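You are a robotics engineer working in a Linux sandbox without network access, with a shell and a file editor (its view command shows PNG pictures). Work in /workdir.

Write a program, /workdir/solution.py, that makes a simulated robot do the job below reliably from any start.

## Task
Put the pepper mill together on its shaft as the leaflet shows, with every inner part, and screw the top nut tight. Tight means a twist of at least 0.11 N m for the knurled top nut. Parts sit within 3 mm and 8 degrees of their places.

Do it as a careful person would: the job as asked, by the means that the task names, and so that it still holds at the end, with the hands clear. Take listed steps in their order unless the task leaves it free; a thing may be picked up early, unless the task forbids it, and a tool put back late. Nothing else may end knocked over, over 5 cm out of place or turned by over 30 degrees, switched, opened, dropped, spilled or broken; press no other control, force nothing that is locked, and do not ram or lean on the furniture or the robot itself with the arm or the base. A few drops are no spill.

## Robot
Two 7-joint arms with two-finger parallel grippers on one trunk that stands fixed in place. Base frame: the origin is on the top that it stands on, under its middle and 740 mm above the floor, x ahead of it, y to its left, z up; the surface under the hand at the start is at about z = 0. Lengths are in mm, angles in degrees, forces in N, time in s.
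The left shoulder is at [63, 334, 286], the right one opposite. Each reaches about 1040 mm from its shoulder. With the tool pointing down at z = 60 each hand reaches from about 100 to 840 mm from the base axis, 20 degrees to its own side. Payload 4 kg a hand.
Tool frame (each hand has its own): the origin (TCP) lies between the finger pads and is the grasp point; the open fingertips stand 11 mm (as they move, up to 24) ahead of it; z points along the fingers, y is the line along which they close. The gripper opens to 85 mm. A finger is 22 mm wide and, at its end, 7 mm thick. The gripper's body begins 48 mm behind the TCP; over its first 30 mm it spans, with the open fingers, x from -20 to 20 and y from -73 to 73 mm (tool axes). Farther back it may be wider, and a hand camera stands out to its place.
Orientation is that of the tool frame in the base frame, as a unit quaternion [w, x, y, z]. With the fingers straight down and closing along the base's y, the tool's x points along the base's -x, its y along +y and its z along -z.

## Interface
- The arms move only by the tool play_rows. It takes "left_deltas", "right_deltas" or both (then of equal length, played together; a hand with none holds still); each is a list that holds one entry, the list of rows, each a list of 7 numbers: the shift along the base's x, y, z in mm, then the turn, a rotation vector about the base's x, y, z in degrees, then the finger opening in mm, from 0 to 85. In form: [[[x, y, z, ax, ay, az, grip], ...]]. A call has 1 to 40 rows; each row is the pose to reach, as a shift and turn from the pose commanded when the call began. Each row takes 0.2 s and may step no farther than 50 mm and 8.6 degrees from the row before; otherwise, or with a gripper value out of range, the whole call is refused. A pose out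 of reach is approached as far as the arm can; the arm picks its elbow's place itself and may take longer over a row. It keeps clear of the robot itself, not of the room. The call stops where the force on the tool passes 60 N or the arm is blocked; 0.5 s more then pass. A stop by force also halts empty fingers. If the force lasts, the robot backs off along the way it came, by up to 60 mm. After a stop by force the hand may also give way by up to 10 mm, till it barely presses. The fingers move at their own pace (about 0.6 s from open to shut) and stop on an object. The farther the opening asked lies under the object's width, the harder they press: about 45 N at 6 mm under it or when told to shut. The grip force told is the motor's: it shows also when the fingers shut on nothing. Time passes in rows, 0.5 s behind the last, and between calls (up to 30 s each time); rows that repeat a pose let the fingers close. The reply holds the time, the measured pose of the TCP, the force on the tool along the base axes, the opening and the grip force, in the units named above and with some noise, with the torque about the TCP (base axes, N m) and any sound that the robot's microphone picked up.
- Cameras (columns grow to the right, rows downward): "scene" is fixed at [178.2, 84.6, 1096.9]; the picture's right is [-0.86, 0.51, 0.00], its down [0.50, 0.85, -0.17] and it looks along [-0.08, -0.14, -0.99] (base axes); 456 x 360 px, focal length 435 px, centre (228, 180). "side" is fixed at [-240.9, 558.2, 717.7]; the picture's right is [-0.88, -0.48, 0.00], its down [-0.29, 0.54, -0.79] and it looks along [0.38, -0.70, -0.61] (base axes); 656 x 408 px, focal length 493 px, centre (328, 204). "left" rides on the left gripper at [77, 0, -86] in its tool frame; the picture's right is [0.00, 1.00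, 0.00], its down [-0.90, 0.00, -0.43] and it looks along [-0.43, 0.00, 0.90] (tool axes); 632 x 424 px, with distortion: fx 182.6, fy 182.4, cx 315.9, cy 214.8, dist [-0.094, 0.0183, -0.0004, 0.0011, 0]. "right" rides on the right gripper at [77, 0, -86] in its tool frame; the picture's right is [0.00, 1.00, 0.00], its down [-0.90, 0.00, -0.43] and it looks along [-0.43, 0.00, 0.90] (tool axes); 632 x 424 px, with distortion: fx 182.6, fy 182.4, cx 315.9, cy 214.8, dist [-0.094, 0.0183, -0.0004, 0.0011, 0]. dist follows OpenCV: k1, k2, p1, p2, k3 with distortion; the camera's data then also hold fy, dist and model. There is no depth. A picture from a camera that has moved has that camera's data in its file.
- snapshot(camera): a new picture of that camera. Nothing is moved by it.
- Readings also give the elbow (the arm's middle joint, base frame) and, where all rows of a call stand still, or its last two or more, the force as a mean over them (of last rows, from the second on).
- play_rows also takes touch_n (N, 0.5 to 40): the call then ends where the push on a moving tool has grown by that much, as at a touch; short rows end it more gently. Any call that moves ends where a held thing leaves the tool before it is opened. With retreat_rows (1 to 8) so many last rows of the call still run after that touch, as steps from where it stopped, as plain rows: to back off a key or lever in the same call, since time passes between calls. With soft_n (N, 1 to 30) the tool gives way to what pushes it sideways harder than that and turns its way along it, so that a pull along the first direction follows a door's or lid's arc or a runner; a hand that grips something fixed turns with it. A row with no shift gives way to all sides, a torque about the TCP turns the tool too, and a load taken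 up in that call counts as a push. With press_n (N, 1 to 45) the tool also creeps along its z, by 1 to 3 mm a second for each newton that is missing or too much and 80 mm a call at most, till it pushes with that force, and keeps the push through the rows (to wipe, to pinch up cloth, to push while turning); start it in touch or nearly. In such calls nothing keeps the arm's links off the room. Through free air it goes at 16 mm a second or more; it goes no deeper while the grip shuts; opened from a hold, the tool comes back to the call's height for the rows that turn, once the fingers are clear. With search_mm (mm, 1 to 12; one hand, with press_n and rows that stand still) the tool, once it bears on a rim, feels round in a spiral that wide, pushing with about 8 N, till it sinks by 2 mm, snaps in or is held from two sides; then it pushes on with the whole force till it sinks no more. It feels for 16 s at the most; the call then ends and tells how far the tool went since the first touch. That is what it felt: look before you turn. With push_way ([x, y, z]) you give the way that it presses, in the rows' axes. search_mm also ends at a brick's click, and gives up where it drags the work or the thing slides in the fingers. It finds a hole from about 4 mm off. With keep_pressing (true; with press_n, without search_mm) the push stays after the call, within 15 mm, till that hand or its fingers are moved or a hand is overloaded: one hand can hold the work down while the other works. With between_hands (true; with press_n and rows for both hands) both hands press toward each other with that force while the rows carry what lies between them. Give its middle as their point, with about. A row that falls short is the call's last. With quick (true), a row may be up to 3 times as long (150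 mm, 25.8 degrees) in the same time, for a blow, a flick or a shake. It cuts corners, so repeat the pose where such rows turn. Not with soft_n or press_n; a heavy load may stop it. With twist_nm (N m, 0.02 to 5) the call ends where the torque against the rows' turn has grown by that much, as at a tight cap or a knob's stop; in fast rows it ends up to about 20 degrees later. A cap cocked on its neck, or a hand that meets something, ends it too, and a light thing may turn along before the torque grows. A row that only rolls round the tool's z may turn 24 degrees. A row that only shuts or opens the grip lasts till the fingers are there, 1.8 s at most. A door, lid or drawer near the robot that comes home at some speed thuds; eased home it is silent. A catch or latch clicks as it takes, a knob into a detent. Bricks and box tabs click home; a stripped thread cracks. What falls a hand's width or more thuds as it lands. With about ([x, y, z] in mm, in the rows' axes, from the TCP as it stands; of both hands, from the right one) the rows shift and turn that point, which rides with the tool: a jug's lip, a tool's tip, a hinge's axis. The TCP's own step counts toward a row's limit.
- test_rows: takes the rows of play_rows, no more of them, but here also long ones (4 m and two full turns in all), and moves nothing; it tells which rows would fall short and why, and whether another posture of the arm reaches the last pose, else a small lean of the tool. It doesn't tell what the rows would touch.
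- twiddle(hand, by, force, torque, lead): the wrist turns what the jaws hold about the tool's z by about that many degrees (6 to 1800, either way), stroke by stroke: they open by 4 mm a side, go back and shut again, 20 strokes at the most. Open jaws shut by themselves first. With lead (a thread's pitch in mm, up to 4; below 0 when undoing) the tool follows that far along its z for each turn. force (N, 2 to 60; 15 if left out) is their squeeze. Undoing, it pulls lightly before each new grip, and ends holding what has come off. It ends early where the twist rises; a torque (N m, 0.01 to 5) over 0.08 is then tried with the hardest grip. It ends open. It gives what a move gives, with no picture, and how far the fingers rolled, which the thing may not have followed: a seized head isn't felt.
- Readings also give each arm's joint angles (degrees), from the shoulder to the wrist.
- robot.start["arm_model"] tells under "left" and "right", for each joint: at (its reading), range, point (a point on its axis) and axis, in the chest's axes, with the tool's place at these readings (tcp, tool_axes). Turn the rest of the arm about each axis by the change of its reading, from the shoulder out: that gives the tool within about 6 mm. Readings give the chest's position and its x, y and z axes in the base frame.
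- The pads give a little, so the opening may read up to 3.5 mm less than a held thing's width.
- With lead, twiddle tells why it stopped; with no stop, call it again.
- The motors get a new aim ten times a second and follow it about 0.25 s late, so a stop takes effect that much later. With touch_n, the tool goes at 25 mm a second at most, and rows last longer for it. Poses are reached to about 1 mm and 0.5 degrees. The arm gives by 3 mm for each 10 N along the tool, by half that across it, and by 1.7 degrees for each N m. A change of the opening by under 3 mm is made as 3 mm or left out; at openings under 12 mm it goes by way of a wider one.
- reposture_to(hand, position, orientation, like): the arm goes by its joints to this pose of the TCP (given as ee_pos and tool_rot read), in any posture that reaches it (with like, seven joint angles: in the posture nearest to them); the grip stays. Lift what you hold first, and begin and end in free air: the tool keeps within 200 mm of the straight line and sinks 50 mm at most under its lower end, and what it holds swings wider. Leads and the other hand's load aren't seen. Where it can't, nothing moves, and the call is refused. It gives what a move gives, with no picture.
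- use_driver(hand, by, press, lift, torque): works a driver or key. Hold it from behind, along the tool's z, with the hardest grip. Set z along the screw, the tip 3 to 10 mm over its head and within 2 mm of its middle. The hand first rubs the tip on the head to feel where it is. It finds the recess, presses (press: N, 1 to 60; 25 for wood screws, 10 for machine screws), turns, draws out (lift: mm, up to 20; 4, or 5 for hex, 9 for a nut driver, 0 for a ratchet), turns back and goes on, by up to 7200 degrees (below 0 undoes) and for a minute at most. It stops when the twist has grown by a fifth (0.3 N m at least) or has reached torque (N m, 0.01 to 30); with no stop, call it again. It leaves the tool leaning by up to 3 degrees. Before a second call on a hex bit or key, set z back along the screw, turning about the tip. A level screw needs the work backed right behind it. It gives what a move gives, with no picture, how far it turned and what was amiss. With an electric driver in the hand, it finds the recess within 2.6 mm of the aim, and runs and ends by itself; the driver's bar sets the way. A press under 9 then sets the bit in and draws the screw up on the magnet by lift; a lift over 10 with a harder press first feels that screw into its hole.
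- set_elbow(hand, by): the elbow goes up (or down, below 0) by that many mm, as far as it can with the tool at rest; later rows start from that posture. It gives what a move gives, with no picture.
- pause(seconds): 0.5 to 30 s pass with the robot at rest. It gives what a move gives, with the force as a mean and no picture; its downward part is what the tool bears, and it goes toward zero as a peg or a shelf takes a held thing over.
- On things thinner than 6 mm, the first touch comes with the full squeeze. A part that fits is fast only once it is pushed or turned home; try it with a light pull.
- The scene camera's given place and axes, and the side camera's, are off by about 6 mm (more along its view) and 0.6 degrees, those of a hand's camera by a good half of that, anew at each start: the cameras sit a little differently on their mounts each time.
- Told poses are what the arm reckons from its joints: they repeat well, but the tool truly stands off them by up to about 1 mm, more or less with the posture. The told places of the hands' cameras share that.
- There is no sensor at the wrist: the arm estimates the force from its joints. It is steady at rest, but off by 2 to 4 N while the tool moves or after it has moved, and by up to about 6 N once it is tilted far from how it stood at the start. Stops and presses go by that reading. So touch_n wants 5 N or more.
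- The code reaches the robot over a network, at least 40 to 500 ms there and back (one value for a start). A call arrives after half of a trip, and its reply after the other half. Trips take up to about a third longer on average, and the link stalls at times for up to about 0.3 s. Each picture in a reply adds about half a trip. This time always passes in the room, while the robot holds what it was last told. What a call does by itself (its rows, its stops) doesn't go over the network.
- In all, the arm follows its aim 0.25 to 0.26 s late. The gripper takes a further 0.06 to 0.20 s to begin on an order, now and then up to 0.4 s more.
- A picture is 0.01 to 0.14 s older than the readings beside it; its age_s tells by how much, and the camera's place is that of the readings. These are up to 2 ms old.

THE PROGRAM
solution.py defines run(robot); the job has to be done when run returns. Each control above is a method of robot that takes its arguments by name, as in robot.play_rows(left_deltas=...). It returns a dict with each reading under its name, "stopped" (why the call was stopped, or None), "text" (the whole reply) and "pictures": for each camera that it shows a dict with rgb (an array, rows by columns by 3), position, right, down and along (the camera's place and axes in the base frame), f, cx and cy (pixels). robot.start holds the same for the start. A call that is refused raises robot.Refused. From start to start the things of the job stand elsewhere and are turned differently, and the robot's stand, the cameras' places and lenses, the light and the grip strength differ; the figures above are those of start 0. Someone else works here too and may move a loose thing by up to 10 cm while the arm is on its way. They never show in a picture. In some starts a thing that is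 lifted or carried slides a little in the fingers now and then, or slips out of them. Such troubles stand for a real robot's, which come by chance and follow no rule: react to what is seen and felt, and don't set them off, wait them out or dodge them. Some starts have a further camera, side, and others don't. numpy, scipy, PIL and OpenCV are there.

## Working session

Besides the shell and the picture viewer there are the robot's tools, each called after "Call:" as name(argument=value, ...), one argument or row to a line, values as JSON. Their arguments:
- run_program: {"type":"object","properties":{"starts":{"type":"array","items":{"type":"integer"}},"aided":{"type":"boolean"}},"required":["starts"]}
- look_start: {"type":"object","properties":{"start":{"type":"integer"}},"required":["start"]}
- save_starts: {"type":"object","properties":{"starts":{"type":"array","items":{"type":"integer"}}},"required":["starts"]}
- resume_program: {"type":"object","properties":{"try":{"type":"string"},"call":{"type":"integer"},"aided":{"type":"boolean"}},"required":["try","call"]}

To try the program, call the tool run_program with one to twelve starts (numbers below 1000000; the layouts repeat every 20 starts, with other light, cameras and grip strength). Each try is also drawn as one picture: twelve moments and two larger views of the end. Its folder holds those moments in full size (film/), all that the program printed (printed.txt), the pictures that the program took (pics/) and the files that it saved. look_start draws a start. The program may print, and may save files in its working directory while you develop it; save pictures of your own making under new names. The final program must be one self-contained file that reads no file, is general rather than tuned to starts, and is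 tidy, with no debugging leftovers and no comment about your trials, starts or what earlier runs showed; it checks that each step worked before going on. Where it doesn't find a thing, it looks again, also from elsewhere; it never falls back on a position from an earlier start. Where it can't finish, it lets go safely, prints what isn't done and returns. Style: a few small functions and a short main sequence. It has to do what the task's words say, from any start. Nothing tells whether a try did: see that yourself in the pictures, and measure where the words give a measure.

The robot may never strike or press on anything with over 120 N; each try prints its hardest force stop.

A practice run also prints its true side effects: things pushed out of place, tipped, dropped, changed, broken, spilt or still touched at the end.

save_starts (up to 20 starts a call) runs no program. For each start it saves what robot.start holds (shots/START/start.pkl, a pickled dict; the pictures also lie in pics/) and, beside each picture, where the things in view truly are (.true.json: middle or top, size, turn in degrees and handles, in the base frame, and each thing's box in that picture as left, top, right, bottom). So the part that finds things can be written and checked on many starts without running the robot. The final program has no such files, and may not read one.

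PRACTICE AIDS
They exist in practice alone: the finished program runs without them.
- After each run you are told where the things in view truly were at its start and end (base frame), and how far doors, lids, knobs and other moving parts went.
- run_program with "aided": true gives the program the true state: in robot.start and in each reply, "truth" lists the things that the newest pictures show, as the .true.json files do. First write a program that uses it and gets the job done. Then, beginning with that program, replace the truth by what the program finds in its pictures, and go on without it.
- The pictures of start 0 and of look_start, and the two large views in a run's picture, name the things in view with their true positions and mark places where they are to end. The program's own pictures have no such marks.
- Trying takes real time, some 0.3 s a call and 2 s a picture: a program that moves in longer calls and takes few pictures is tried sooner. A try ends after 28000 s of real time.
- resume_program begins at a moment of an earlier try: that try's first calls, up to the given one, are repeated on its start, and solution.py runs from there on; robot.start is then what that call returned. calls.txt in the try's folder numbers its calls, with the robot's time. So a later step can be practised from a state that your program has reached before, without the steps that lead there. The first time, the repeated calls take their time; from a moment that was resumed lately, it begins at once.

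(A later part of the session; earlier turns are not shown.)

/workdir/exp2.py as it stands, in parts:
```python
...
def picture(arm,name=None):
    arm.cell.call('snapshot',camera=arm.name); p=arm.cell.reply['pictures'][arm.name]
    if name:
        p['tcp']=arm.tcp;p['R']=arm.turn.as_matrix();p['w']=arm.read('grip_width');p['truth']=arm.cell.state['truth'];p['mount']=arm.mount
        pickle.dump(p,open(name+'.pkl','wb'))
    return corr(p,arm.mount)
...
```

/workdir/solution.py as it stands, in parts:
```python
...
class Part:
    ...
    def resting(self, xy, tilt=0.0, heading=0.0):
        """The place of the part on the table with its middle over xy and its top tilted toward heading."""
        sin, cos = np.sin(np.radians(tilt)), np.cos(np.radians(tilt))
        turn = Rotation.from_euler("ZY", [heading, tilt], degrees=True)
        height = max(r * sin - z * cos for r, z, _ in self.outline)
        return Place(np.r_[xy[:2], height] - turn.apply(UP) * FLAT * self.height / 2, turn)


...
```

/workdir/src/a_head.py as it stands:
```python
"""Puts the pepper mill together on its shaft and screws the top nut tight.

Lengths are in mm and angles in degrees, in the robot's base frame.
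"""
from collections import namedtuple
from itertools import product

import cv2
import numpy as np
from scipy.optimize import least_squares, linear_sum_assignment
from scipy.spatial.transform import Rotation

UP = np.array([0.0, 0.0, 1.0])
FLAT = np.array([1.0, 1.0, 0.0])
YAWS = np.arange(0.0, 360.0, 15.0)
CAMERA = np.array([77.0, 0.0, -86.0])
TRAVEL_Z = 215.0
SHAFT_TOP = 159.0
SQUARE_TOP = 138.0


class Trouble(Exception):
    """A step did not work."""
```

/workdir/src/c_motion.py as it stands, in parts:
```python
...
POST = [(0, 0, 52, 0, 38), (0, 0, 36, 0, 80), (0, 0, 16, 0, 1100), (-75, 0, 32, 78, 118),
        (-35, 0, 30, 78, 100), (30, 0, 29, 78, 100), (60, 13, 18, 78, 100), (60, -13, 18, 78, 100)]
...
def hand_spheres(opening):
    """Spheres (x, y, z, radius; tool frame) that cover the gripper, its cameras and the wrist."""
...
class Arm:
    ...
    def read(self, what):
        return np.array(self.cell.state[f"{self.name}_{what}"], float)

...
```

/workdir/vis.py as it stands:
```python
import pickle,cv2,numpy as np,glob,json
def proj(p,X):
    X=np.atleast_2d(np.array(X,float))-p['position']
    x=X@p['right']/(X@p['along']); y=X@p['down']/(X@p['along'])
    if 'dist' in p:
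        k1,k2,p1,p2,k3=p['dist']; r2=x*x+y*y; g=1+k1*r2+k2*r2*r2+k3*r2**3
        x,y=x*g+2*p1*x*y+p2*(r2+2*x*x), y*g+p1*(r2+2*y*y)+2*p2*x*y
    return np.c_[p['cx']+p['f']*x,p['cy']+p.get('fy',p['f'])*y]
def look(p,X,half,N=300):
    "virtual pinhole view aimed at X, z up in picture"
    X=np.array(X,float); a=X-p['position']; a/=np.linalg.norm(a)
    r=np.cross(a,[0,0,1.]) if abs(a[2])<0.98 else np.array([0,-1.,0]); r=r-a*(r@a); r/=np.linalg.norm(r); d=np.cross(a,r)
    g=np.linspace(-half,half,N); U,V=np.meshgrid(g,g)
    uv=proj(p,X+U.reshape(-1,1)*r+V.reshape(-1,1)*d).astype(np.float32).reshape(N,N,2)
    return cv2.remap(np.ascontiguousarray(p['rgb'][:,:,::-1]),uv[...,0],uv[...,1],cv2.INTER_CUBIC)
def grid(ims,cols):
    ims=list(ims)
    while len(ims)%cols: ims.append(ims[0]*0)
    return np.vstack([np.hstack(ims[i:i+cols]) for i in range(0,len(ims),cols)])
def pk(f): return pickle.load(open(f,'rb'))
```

View /workdir/v/a.png

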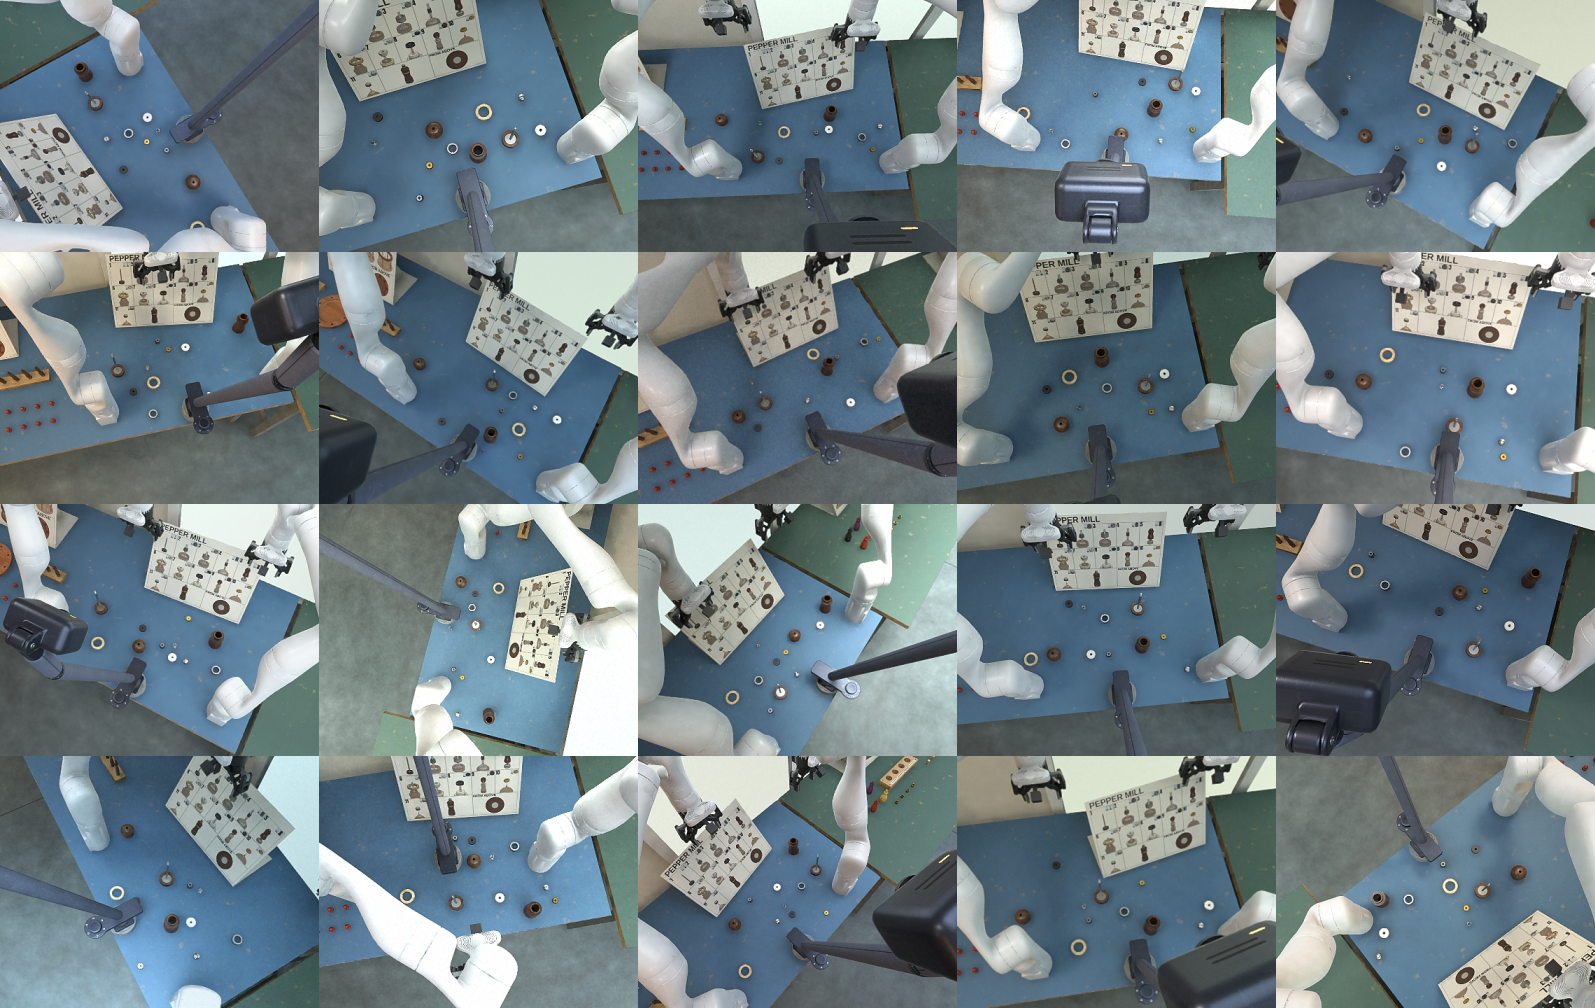

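```bash
cd /workdir; cp -r src old/src_ctx1; cat > src/b_parts.py <<'EOF'
# ---------------------------------------------------------------- the parts

# Warmth, greenness and brightness of each finish as logarithms against the table's: means, then spreads.
TABLE, WALNUT, MAPLE, NYLON, BLACK, BRASS, STEEL, IRON, HOLE = range(9)
FINISHES = np.array([
    [[0.00, 0.00, 0.00], [0.10, 0.05, 0.30]],
    [[1.00, -0.10, -0.70], [0.25, 0.08, 0.40]],
    [[1.00, 0.00, 0.50], [0.20, 0.08, 0.40]],
    [[0.60, 0.00, 0.60], [0.15, 0.05, 0.40]],
    [[0.50, 0.00, -0.50], [0.15, 0.05, 0.40]],
    [[1.30, 0.10, 0.30], [0.40, 0.10, 0.50]],
    [[0.50, 0.00, 0.20], [0.25, 0.06, 0.50]],
    [[0.50, 0.00, -0.30], [0.25, 0.06, 0.50]],
    [[0.50, 0.00, -0.80], [0.30, 0.08, 0.50]]], np.float32)


class Place(namedtuple("Place", "origin turn")):
    """A frame: the middle of a part's bottom with z along its axis, or a tool's."""

    def __matmul__(self, inner):
        return Place(self.at(inner.origin), self.turn * inner.turn)

    def at(self, points):
        return self.origin + self.turn.apply(points)

    def inverse(self):
        return Place(-self.turn.inv().apply(self.origin), self.turn.inv())

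    def shifted(self, shift):
        return Place(self.origin + shift, self.turn)

    @property
    def tilt(self):
        return np.degrees(np.arccos(np.clip(self.turn.apply(UP)[2], -1, 1)))


class Part:
    """A turned part: the height of its seat, where it is gripped, and its outline.

    A band is (width, from, to) along the part's axis; the first serves for fitting, the last for moving it.
    The outline's corners are (radius, height), with a third number where the finish changes.
    """

    def __init__(self, name, seat, bands, outline, square=False):
        self.name, self.seat, self.bands, self.square = name, seat, bands, square
        self.corners = np.array([corner[:2] for corner in outline], float)
        self.sides = np.roll(self.corners, -1, 0) - self.corners
        self.finishes = np.array([[c[2] for c in outline[:k + 1] if len(c) > 2][-1] for k in range(len(outline))])
        self.radius, self.height = self.corners.max(0)
        self.cylinders = [(self.radius, 0.0, self.height)] if seat else [(self.radius, 0.0, 18.0), (4.0, 18.0, self.height)]
        self.spheres = np.array([(k * (r - 3) * np.cos(a), k * (r - 3) * np.sin(a), z, 3.0) for r, low, high in self.cylinders
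                                 for z in np.linspace(low + 3.5, high - 3, int((high - low) / 35) + 2)
                                 for k, a in [(0, 0)] + [(1, a) for a in np.linspace(0, 2 * np.pi, int(r / 2.5), False)]])

    def resting(self, xy, tilt=0.0, heading=0.0):
        """The place of the part on the table with its middle over xy and its top tilted toward heading."""
        turn = Rotation.from_euler("ZY", [heading, tilt], degrees=True)
        height = (self.corners @ [np.sin(np.radians(tilt)), -np.cos(np.radians(tilt))]).max()
        return Place(np.r_[xy[:2], height] - turn.apply(UP) * FLAT * self.height / 2, turn)


FOOT, CONE, RING, SPRING, BODY, COLLAR, BUSH, DISC, HEAD, COLLET, NUT = PARTS = [
    Part("foot", 0, [(6, 112, 134)],
         [(0, 0, WALNUT), (27, 0), (27, 14), (25.5, 18), (17.5, 18), (17.5, 10, STEEL), (3.4, 10), (3.4, 138), (2.8, 159), (0, 159)]),
    Part("grinding cone", 10, [(22, 1.5, 7)], [(4, 0, IRON), (11, 0), (11, 4), (8, 16), (4, 16, HOLE)], square=True),
    Part("grinding ring", 10, [(33, 7, 18)], [(12.5, 0, STEEL), (16.5, 0), (16.5, 18), (12, 18, HOLE)]),
    Part("spring", 26, [(13, 7, 18)], [(5, 0, STEEL), (6.5, 0), (6.5, 18), (5, 18)]),
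    Part("body", 18, [(33, 79, 92)],
         [(17, 0, WALNUT), (26, 0), (26, 10), (20, 50), (24, 76), (16.5, 76), (16.5, 92), (13, 92), (13, 20), (17, 20)]),
    Part("collar", 94, [(51, 1.5, 10)], [(17, 0, MAPLE), (25.5, 0), (25.5, 10), (17, 10)]),
    Part("guide bush", 101.5, [(32, 10, 17)], [(5, 0, NYLON), (12.5, 0), (12.5, 8.5), (16, 8.5), (16, 17), (4.5, 17, HOLE)]),
    Part("drive disc", 118, [(30, 1.5, 9)], [(4, 0, BLACK), (15, 0), (15, 9), (4, 9, HOLE)], square=True),
    Part("head", 104, [(52, 10, 24)],
         [(17.5, 0, WALNUT), (24, 0), (26, 18), (22, 30), (12, 40), (4.5, 40), (4.5, 24), (17.5, 24)]),
    Part("collet", 144, [(21, 1.5, 8)], [(4, 0, BRASS), (10.8, 0), (9.5, 8), (3.5, 8, HOLE)]),
    Part("top nut", 152, [(21, 2, 10)], [(3, 0, STEEL), (10.5, 0), (10.5, 12), (6, 17), (0, 18), (0, 12, HOLE), (3, 12)]),
]


EOF
sed -i 's/for r, z, _ in self.outline/XX/' src/b_parts.py
cat > src/e_eyes.py <<'EOF'
# ---------------------------------------------------------------- seeing

def unit(vectors):
    return vectors / np.linalg.norm(vectors, axis=-1, keepdims=True)


def around(profile, angles):
    """Points or directions (radius, height), turned about the z axis."""
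    return np.stack([profile[..., 0] * np.cos(angles), profile[..., 0] * np.sin(angles), profile[..., 1] + 0 * angles], -1)


def first_hits(part, eye, rays):
    """How far along each ray the part is met; all in the part's frame."""
    (r0, z0), (b, a), (x, y, z) = part.corners.T, part.sides.T, rays.T[..., None]
    g, h = b * (eye[2] - z0) + a * r0, b * z
    dd, od, oo = x * x + y * y, eye[0] * x + eye[1] * y, eye[:2] @ eye[:2]
    root = np.sqrt(np.abs(a * a * (od * od - dd * oo) + dd * g * g - 2 * od * g * h + oo * h * h))
    t = (g * h - a * a * od - a * root) / (a * a * dd - h * h + 1e-12)
    r, z = np.hypot(eye[0] + t * x, eye[1] + t * y) - r0, eye[2] + t * z - z0
    on = (np.abs(r * a - z * b) < 0.01) & (np.abs((r * b + z * a) / (a * a + b * b) - 0.5) <= 0.5)
    return np.where(on, t, np.inf).min(1)


@lru_cache(None)
def patches_of(part):
    """Small patches that cover a part: their middles, their normals (as long as their areas) and finishes."""
    areas = 2 * np.pi * (part.corners[:, 0] + part.sides[:, 0] / 2) * np.linalg.norm(part.sides, axis=1)
    ends, k = np.r_[0, np.cumsum(areas)], np.arange(1000) + 0.5
    side, share = np.divmod(np.interp(k / len(k) * ends[-1], ends, np.arange(len(ends))), 1)
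    side, angles = side.astype(int), k * np.pi * (3 - np.sqrt(5))
    normals = around(unit(part.sides)[side, ::-1] * [1, -1], angles) * ends[-1] / len(k)
    return around(part.corners[side] + share[:, None] * part.sides[side], angles), normals, part.finishes[side]


def contours_of(part, eye):
    """Short pieces of a part's rims and of its outline as seen from eye: their middles and their spans."""
    way = unit(part.sides)
    sharp = ((way * np.roll(way, 1, 0)).sum(1) < 0.7) & (part.corners[:, 0] > 0)
    angles, rims = np.linspace(0, 2 * np.pi, 60, False), part.corners[sharp, None]
    points, spans = [around(rims, angles)], [around(rims * [angles[1], 0], angles + np.pi / 2)]
    for corner, side, (b, a) in zip(part.corners, part.sides, way):
        cos = (a * corner[0] + b * (eye[2] - corner[1])) / (a * np.hypot(*eye[:2]) + 1e-9)
        if a > 0 and abs(cos) < 1:
            count = int(np.linalg.norm(side) / 2.5) + 1
            angles = np.arctan2(eye[1], eye[0]) + np.arccos(cos) * np.array([[1], [-1]]) + np.zeros(count)
            points.append(around(corner + np.outer((np.arange(count) + 0.5) / count, side) + [0.05, 0], angles))
            spans.append(around(side / count, angles))
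    return [np.vstack([piece.reshape(-1, 3) for piece in pieces]) for pieces in (points, spans)]


class View:
    """A picture, its camera, and spheres that cover what of the robot may be in its way."""

    def __init__(self, picture, blockers, mount=np.zeros(6)):
        self.picture, self.blockers = picture, blockers
        logs = np.log(picture["rgb"].astype(np.float32) + 10)
        blue = logs[..., 2] - logs[..., 0]
        table = np.median(logs[blue >= np.percentile(blue, 80)], axis=0)
        self.colour = (logs - table) @ np.float32([[1, -0.5, 0], [0, 1, 1], [-1, -0.5, 0]])
        self.aim(mount)

    def aim(self, mount):
        """Corrects the camera's given place by a shift and a turn along its own axes."""
        axes = np.array([self.picture[name] for name in ("right", "down", "along")]).T
        self.eye = self.picture["position"] + axes @ mount[:3]
        self.axes = axes @ Rotation.from_rotvec(mount[3:], degrees=True).as_matrix()

    def pixels(self, points):
        x, y, z = np.moveaxis(((points - self.eye) @ self.axes).astype(np.float32), -1, 0)
        x, y = x / np.maximum(z, 1), y / np.maximum(z, 1)
        k1, k2, p1, p2, k3 = map(float, self.picture.get("dist", np.zeros(5)))
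        r2 = np.minimum(x * x + y * y, 9)
        gain = 1 + r2 * (k1 + r2 * (k2 + r2 * k3)) + 2 * (p1 * y + p2 * x)
        f, fy = self.picture["f"], self.picture.get("fy", self.picture["f"])
        return np.stack([self.picture["cx"] + f * (x * gain + p2 * r2), self.picture["cy"] + fy * (y * gain + p1 * r2)], -1)

    def colours(self, points):
        """The colours at a table of points; not numbers outside of the picture."""
        return cv2.remap(self.colour, self.pixels(points).astype(np.float32), None, cv2.INTER_LINEAR, borderValue=[np.nan] * 3)

    def rays(self, points):
        """Directions and distances from the camera to points."""
        far = np.linalg.norm(points - self.eye, axis=-1)
        return (points - self.eye) / far[..., None], far

    def blocked(self, points):
        """Which points the robot hides."""
        (rays, far), (toward, near), radii = self.rays(points), self.rays(self.blockers[:, :3]), self.blockers[:, 3]
        cones = np.where(near > radii + 25, np.sqrt(np.abs(1 - (radii / near) ** 2)), 2)
        return ((rays @ toward.T > cones) & (far[..., None] > near)).any(-1)

    def gaps(self, points, things):
        """How far behind each point the line of sight meets one of the things."""
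        rays, far = self.rays(points)
        hits = [first_hits(part, place.inverse().at(self.eye), place.turn.inv().apply(rays)) for part, place in things.items()]
        return np.min(hits, axis=0) - far


def likeness(colours, finishes):
    """How well colours suit their finishes, as a logarithm of odds."""
    mean, spread = np.moveaxis(FINISHES[finishes], -2, 0)
    return np.nan_to_num(np.maximum(3 - 0.5 * (((colours - mean) / spread) ** 2).sum(-1), -3))


class Sketch:
    """What a view should show of some things: patches of known finish, and pairs of points astride their contours."""

    def __init__(self, view, things, others={}, on_table=True):
        self.view, patches, contours = view, [], []
        for part, place in things.items():
            points, normals, finishes = patches_of(part)
            patches.append((place.at(points), place.turn.apply(normals), finishes))
            points, spans = contours_of(part, place.inverse().at(view.eye))
            contours.append((place.at(points), place.turn.apply(spans)))
        (points, normals, finishes), (middles, spans) = (map(np.concatenate, zip(*rows)) for rows in (patches, contours))
        everything, f = {**others, **things}, view.picture["f"]
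        rays, far = view.rays(points)
        areas = -(rays * normals).sum(1) * (f / far) ** 2
        seen = areas > 0
        seen[seen] = (view.gaps(points[seen], everything) > -0.5) & ~view.blocked(points[seen])
        self.points, self.finishes, self.areas = points[seen], finishes[seen], areas[seen]
        seen = (view.gaps(middles, everything) > -0.5) & ~view.blocked(middles)
        middles, (rays, far) = middles[seen], view.rays(middles[seen])
        across = np.cross(rays, spans[seen])
        self.lengths = np.linalg.norm(across, axis=1) * f / far
        pixel = unit(across) * (far / f)[:, None]
        self.pairs = middles + 0.7 * pixel, middles - 0.7 * pixel
        if on_table:
            halo = np.vstack([middles + 3 * pixel, middles - 3 * pixel])
            seen = np.isinf(view.gaps(halo, everything)) & ~view.blocked(halo)
            self.halo, self.halo_areas = halo[seen], 3 * np.tile(self.lengths, 2)[seen]

    def edge_score(self, shifts):
        a, b = (self.view.colours(points + shifts[:, None]) for points in self.pairs)
        return np.nan_to_num(np.sqrt(np.linalg.norm(a - b, axis=-1)) - 0.3) @ self.lengths
EOF
sed -i 's/^from itertools import product/from functools import lru_cache\nfrom itertools import product/' src/a_head.py
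cat > dv.py <<'EOF'
import pickle,sys,time,glob,os,numpy as np
exec(''.join(open(f).read() for f in 'src/a_head.py src/b_parts.py src/c_motion.py src/d_cell.py src/e_eyes.py src/f_plans.py'.split()))
from vis import pk,grid,look
np.set_printoptions(suppress=True,precision=2,linewidth=170)
def spheres_of(cyl):
    return np.array([(x,y,z,r) for x,y,r,lo,hi in cyl for z in np.linspace(lo+min(r,(hi-lo)/2)*.5,hi-min(r,(hi-lo)/2)*.5,int((hi-lo)/r)+1)])
STATIC=spheres_of(POST+[(60,330,48,0,335),(60,-330,48,0,335)])
def view_of(p,mount=np.zeros(6)):
    b=STATIC
    if 'tcp' in p:
        h=hand_spheres(float(p['w'])); b=np.vstack([b,np.c_[p['tcp']+h[:,:3]@p['R'].T,h[:,3]]])
    return View(p,b,mount)
def truth_places(T):
    out={}
    for t in T:
        for part in PARTS:
            if t['name'].split()[-1]==part.name.split()[-1] and abs(t['centre'][1])<480:
                if t['tilt']<3: out[part]=Place(np.r_[t['centre'][:2],t['foot_top_z'][0]].astype(float),Rotation.identity())
    return out
def search(score,axes,reach,fine=0.1):
    best=np.zeros(3); step=reach/3; n=3
    while step>fine:
        s=best+np.array(list(product(np.arange(-n,n+1)*step,repeat=len(axes))))@axes
        v=score(s); best=s[v.argmax()]; step/=2.5; n=2
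    return best,v.max()
def overlay(view,sk,X,half,N=300,shift=0):
    p=dict(view.picture); p['position']=view.eye; p['right'],p['down'],p['along']=view.axes.T
    im=look(p,X,half,N); im=(255*(im/255.)**0.7).astype(np.uint8); a=unit(X-view.eye)
    r=np.cross(a,[0,0,1.]) if abs(a[2])<0.98 else np.array([0,-1.,0]); r=r-a*(r@a); r/=np.linalg.norm(r); d=np.cross(a,r)
    P=(sk.pairs[0]+sk.pairs[1])/2+shift-view.eye; P=P/(P@a)[:,None]*np.linalg.norm(X-view.eye)
    for u,v in np.c_[P@r,P@d]/half*(N-1)/2+(N-1)/2: cv2.circle(im,(int(u*16),int(v*16)),10,(0,255,0),-1,cv2.LINE_AA,4)
    return im
EOF
cat > t.py <<'EOF'
from dv import *
p=pk(sorted(glob.glob('runs/018_start15/*view55_head*'))[0]); print(p.keys()); print(p['truth'][:3]); print(p['load'])
p=pk('runs/010_start8/lo_head.pkl'); print(p.keys()); print(p['truth'][:2])
v=view_of(p); T=truth_places(p['truth'])
t=time.time()
for i in range(10): s=Sketch(v,{HEAD:T[HEAD]})
print(time.time()-t,len(s.points),len(s.lengths))
t=time.time(); print(search(s.edge_score,np.eye(3)[:2],8),time.time()-t)
EOF
python3 t.py; grep -n "def run" -A40 runs/018_start15/solution.py | tail -30
```

```text
dict_keys(['position', 'right', 'down', 'along', 'f', 'cx', 'cy', 'fy', 'dist', 'model', 'age_s', 'rgb', 'tcp', 'R', 'w', 'truth', 'load'])
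[{'name': 'pepper mill foot', 'centre': [211.0, 62.0, 80.0], 'size': [54.0, 54.0, 159.0], 'yaw': -105.0, 'tilt': 0, 'foot_top_z': [0.0, 159.0]}, {'name': 'grinding cone', 'centre': [272.0, -1.0, 8.0], 'size': [22.0, 22.0, 16.0], 'yaw': 10.0, 'tilt': 0, 'foot_top_z': [0.0, 16.0]}, {'name': 'grinding ring', 'centre': [310.0, -244.0, 9.0], 'size': [33.0, 33.0, 18.0], 'yaw': -118.0, 'tilt': 0, 'foot_top_z': [0.0, 18.0]}]
None
dict_keys(['position', 'right', 'down', 'along', 'f', 'cx', 'cy', 'fy', 'dist', 'model', 'age_s', 'rgb', 'tcp', 'R', 'w', 'truth', 'mount'])
[{'name': 'pepper mill foot', 'centre': [192.0, -182.0, 80.0], 'size': [54.0, 54.0, 159.0], 'yaw': 111.0, 'tilt': 0, 'foot_top_z': [0.0, 159.0]}, {'name': 'grinding cone', 'centre': [98.0, 409.0, 8.0], 'size': [22.0, 22.0, 16.0], 'yaw': 141.0, 'tilt': 0, 'foot_top_z': [0.0, 16.0]}]
0.013005971908569336 354 107
(array([3.26, 5.08, 0.  ]), np.float64(33.6577403758873)) 0.0015726089477539062
559:def run(robot):
560-    cell=Cell(robot); cell.leaflet=true_leaflet(robot.start['truth'])
561-    for p,t in true_places(cell).items(): cell.places[p]=p.resting(t['centre'])
562-    for a in cell.arms: a.move(np.array([min(a.tcp[0],380),a.tcp[1],max(a.tcp[2],340)]))
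563-    for a in sorted(cell.arms,key=lambda a:-a.side*a.tcp[1]): a.park()
564-    for part in PARTS[::-1] if robot.start['left_ee_pos'][1]>130 else PARTS:
565-      for attempt in range(2):
566-        try:
567-            G=sorted([g for lean in (0,15,30,45) for g in grips(cell,part,cell.places[part],cell.arms,part.bands[0],lean)],key=lambda g:g.way.score)
568-            g=G[0]; place=cell.places[part]; A=pick(cell,g); B=A.other; C=np.array([330,0,290.]); mid=(9 if part is FOOT else part.height/2)
569-            def pose(tilt):
570-                R=Rotation.from_euler('ZY',[90*A.side,tilt],degrees=True); T=Place(C-R.apply(mid*UP),R)@A.load.place.inverse(); return T
571-            T=pose(0); q,ok=A.chain.solve(T.origin[None],T.turn.as_matrix()[None]); A.travel(q[0])
572-            R=attitude(90*B.side,80); d=max(55,1.1*part.height if part is not FOOT else 70); P=C+[0,d*B.side,0]-R.apply(CAMERA)
573-            q,ok=B.chain.solve((P+[0,60*B.side,0])[None],R.as_matrix()[None]); B.travel(q[0]); B.move(P,R,hold=2)
574-            for tilt in (0,30,55) if part is not FOOT else (0,-25,25):
575-                T=pose(tilt); A.move(T.origin,T.turn,hold=2); B.load=None; snap(B,f'view{tilt}_{part.name}')
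576-                pickle.dump((T@A.load.place,),open(f'pose{tilt}_{part.name.replace(" ","-")}.pk','wb')) if 0 else None
577-            T=pose(0); A.move(T.origin,T.turn); B.move(P+[0,70*B.side,0],R); B.park()
578-            A.travel(g.way.first); A.move(g.way.path[2],g.way.turn); A.reach(g.way.path[-1]-[0,0,2],g.way.turn,step=4,touch_n=6); A.load=None; A.move(opening=g.width+16,hold=3)
579-            A.move(g.way.path[2],g.way.turn); A.move(g.way.path[0],g.way.turn); cell.places[part]=place; break
580-        except Trouble as e:
581-            print('TROUBLE',part.name,e)
582-            for a in cell.arms:
583-                if not a.parked: a.load=None; a.move(np.r_[a.tcp[:2],max(a.tcp[2],TRAVEL_Z)],opening=85,hold=5); snap(a,'lost_'+part.name)
584-            if 'moved' not in str(e): break
```

```bash
cd /workdir; cat > t.py <<'EOF'
from dv import *
ims=[]
for part in PARTS:
  row=[]
  for tilt in ((0,55) if part is not FOOT else (0,25)):
    fs=sorted(glob.glob(f'runs/018_start1[52]/*view{tilt}_{part.name.replace(" ","-")}.pkl'))
    if not fs: continue
    p=pk(fs[-1]); v=view_of(p); v.blockers=v.blockers[:1]
    side=1 if p['position'][1]<0 else -1
    C=np.array([330,0,290.]); mid=(9 if part is FOOT else part.height/2)
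    R=Rotation.from_euler('ZY',[90*side,tilt],degrees=True); pl=Place(C-R.apply(mid*UP),R)
    t=[t for t in p['truth'] if t['name'].split()[-1]==part.name.split()[-1]]
    for reach in (6,2):
        s=Sketch(v,{part:pl},on_table=False); d,sc=search(s.edge_score,np.eye(3),reach); pl=pl.shifted(d)
    s=Sketch(v,{part:pl},on_table=False)
    print(part.name,tilt,pl.at(mid*UP)-C,t and (t[0]['centre'],t[0]['tilt']))
    ims.append(overlay(v,s,pl.at(mid*UP),max(part.radius,part.height/2 if part is not FOOT else 0)*1.35,320))
cv2.imwrite('v/a.png',grid(ims,6))
EOF
python3 t.py
```

```text
foot 0 [-2.67  5.37  4.  ] ([330.0, 2.0, 361.0], 0)
foot 25 [-1.71  0.24  4.8 ] ([330.0, -30.0, 355.0], 25)
grinding cone 0 [-1.89  1.69  3.61] ([329.0, 1.0, 290.0], 0)
grinding cone 55 [-0.99  1.07  4.19] ([330.0, 1.0, 290.0], 55)
grinding ring 0 [-0.11  6.13  4.  ] ([330.0, -1.0, 290.0], 0)
grinding ring 55 [-2.13 -0.66  2.19] ([329.0, 0.0, 289.0], 55)
spring 0 [-2.45 -1.72  3.89] ([329.0, 0.0, 290.0], 0)
spring 55 [-1.81 -1.05  3.74] ([330.0, -1.0, 290.0], 54)
body 0 [-0.81 -3.51  1.58] ([330.0, -1.0, 289.0], 0)
body 55 [-1.54  0.91  3.52] ([330.0, 1.0, 289.0], 55)
collar 0 [1.14 6.13 3.6 ] ([330.0, -1.0, 290.0], 0)
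collar 55 [-1.55  0.9   3.89] ([330.0, 0.0, 290.0], 55)
guide bush 0 [-2.83 -1.85 -5.87] ([330.0, 0.0, 289.0], 0)
guide bush 55 [-1.87  3.14  2.17] ([330.0, 0.0, 290.0], 55)
drive disc 0 [-1.43 -2.25 -6.  ] ([329.0, 0.0, 290.0], 1)
drive disc 55 [-1.65 -1.73  3.33] ([330.0, 0.0, 290.0], 55)
head 0 [-0.17  5.    6.45] ([330.0, 0.0, 290.0], 0)
head 55 [-2.   -0.78  3.33] ([329.0, 0.0, 290.0], 55)
collet 0 [ 1.34 -3.37  3.86] ([330.0, -1.0, 290.0], 1)
collet 55 [ 1.33 -3.04  3.81] ([330.0, 0.0, 290.0], 55)
top nut 0 [ 3.89 -3.75  5.6 ] ([331.0, -1.0, 289.0], 0)
top nut 55 [ 0.75 -0.89  4.9 ] ([330.0, -1.0, 290.0], 55)
```

View /workdir/v/a.png

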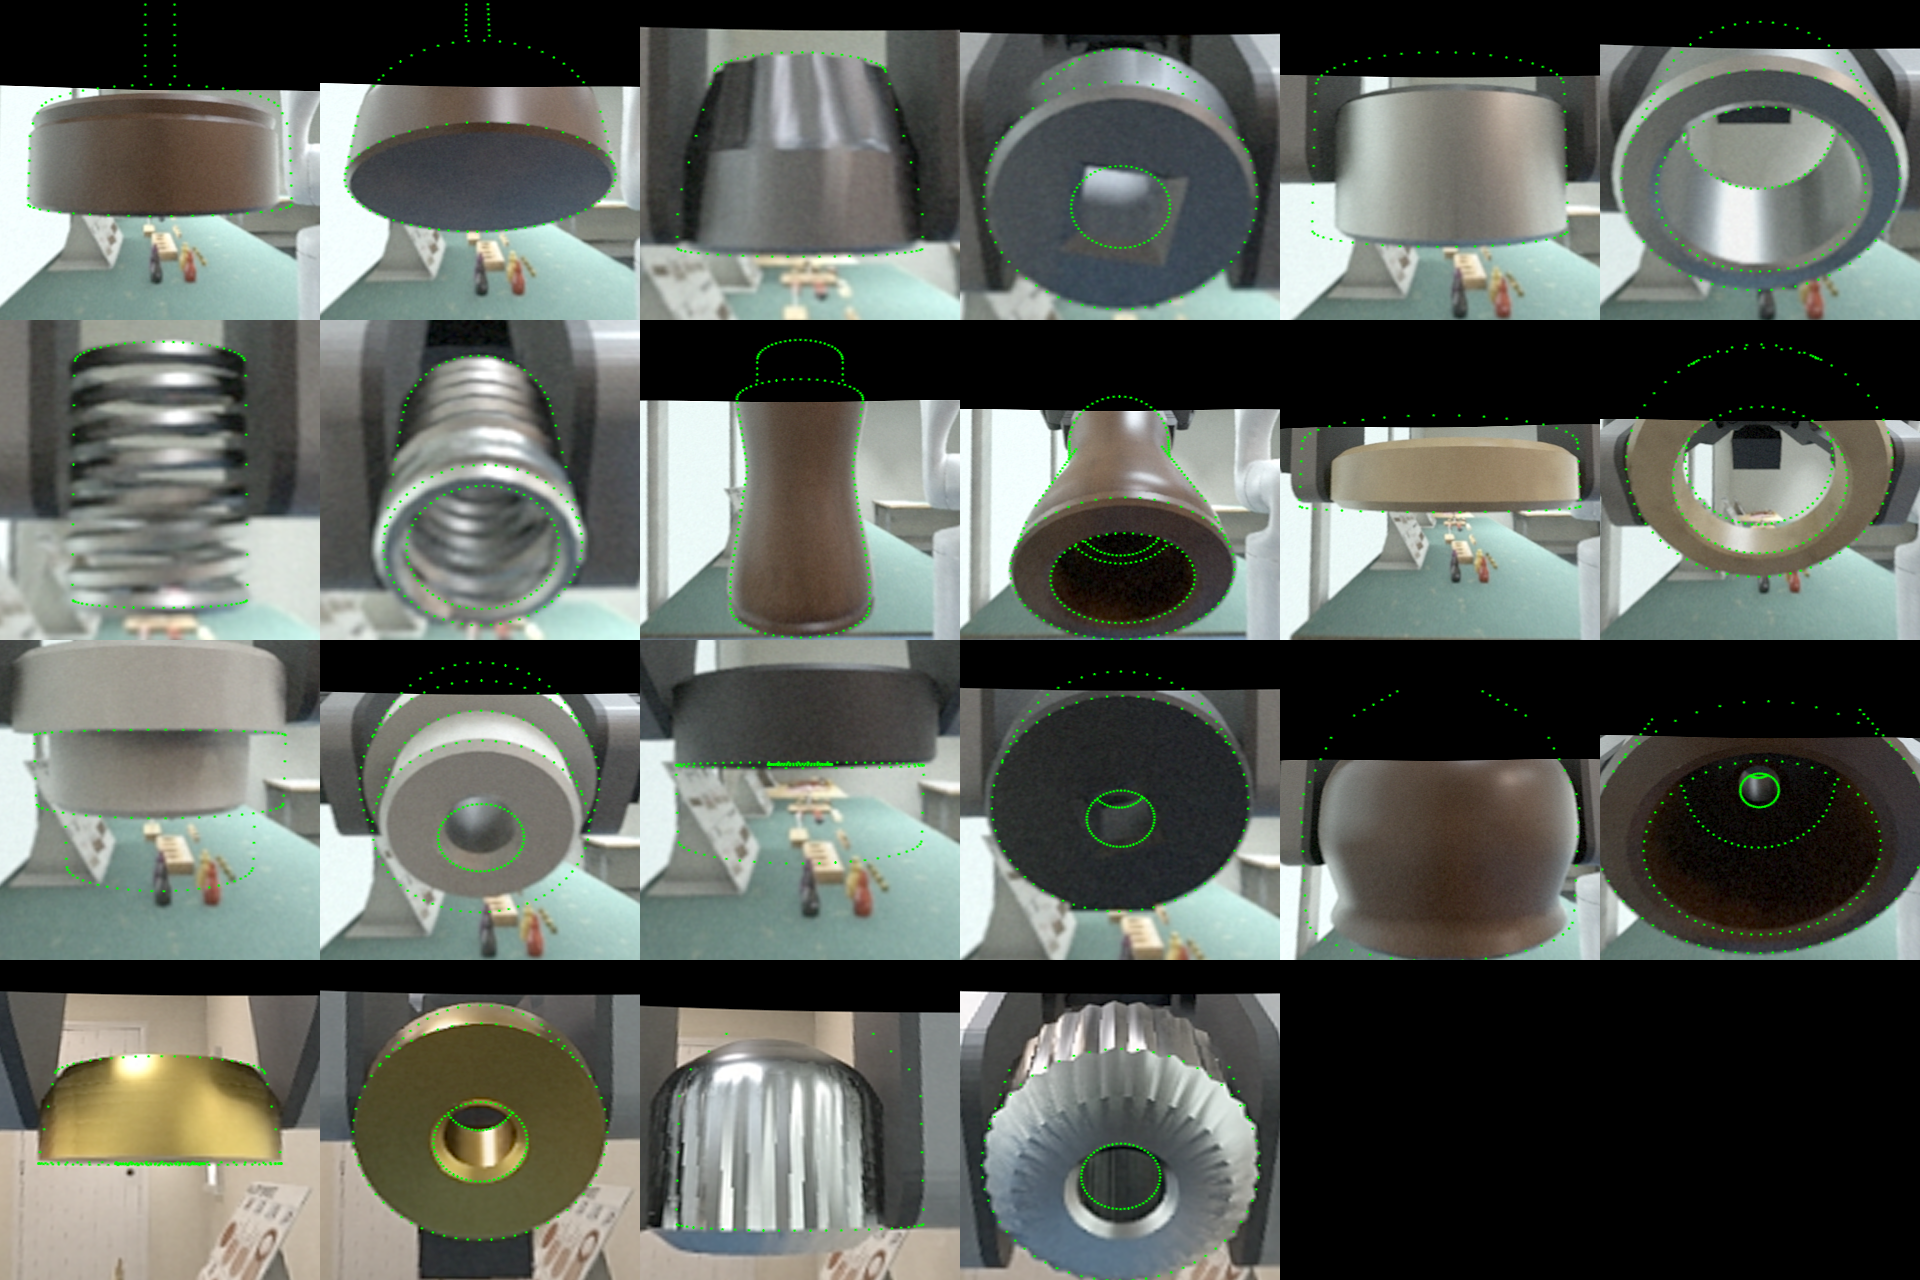

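```bash
cd /workdir; cat > t.py <<'EOF'
from dv import *
ims=[]
for part in PARTS:
  for st in (15,12):
    fs=sorted(glob.glob(f'runs/018_start{st}/*view0_{part.name.replace(" ","-")}.pkl'))
    if not fs: continue
    p=pk(fs[-1]); v=view_of(p)
    if st==12 and part not in(BODY,HEAD,FOOT,NUT): continue
    side=1 if p['position'][1]<0 else -1
    mid=(9 if part is FOOT else part.height/2); C=np.array([330,0,290.])+([-1.8,0,3.7] if side<0 else [1.3,0,3.8])
    h=max(part.radius,part.height/2 if part is not FOOT else 0)*1.25; N=380
    g=np.linspace(-h,h,N); U,V=np.meshgrid(g,g); P=C+U[...,None]*[1,0,0]-V[...,None]*UP
    im=cv2.remap(np.ascontiguousarray(p['rgb'][:,:,::-1]),v.pixels(P).astype(np.float32),None,cv2.INTER_CUBIC); im=(255*(im/255.)**0.6).astype(np.uint8)
    for s in (1,-1):
        pts=np.c_[s*part.corners[:,0],mid-part.corners[:,1]]/h*(N-1)/2+(N-1)/2
        cv2.polylines(im,[(pts*16).astype(np.int32)],True,(0,255,0),1,cv2.LINE_AA,4)
    cv2.putText(im,f'{part.name} {st} {side}',(3,14),0,.5,(0,0,255)); ims.append(im)
cv2.imwrite('v/a.png',grid(ims,5))
EOF
python3 t.py
```

```text
(no output)
```

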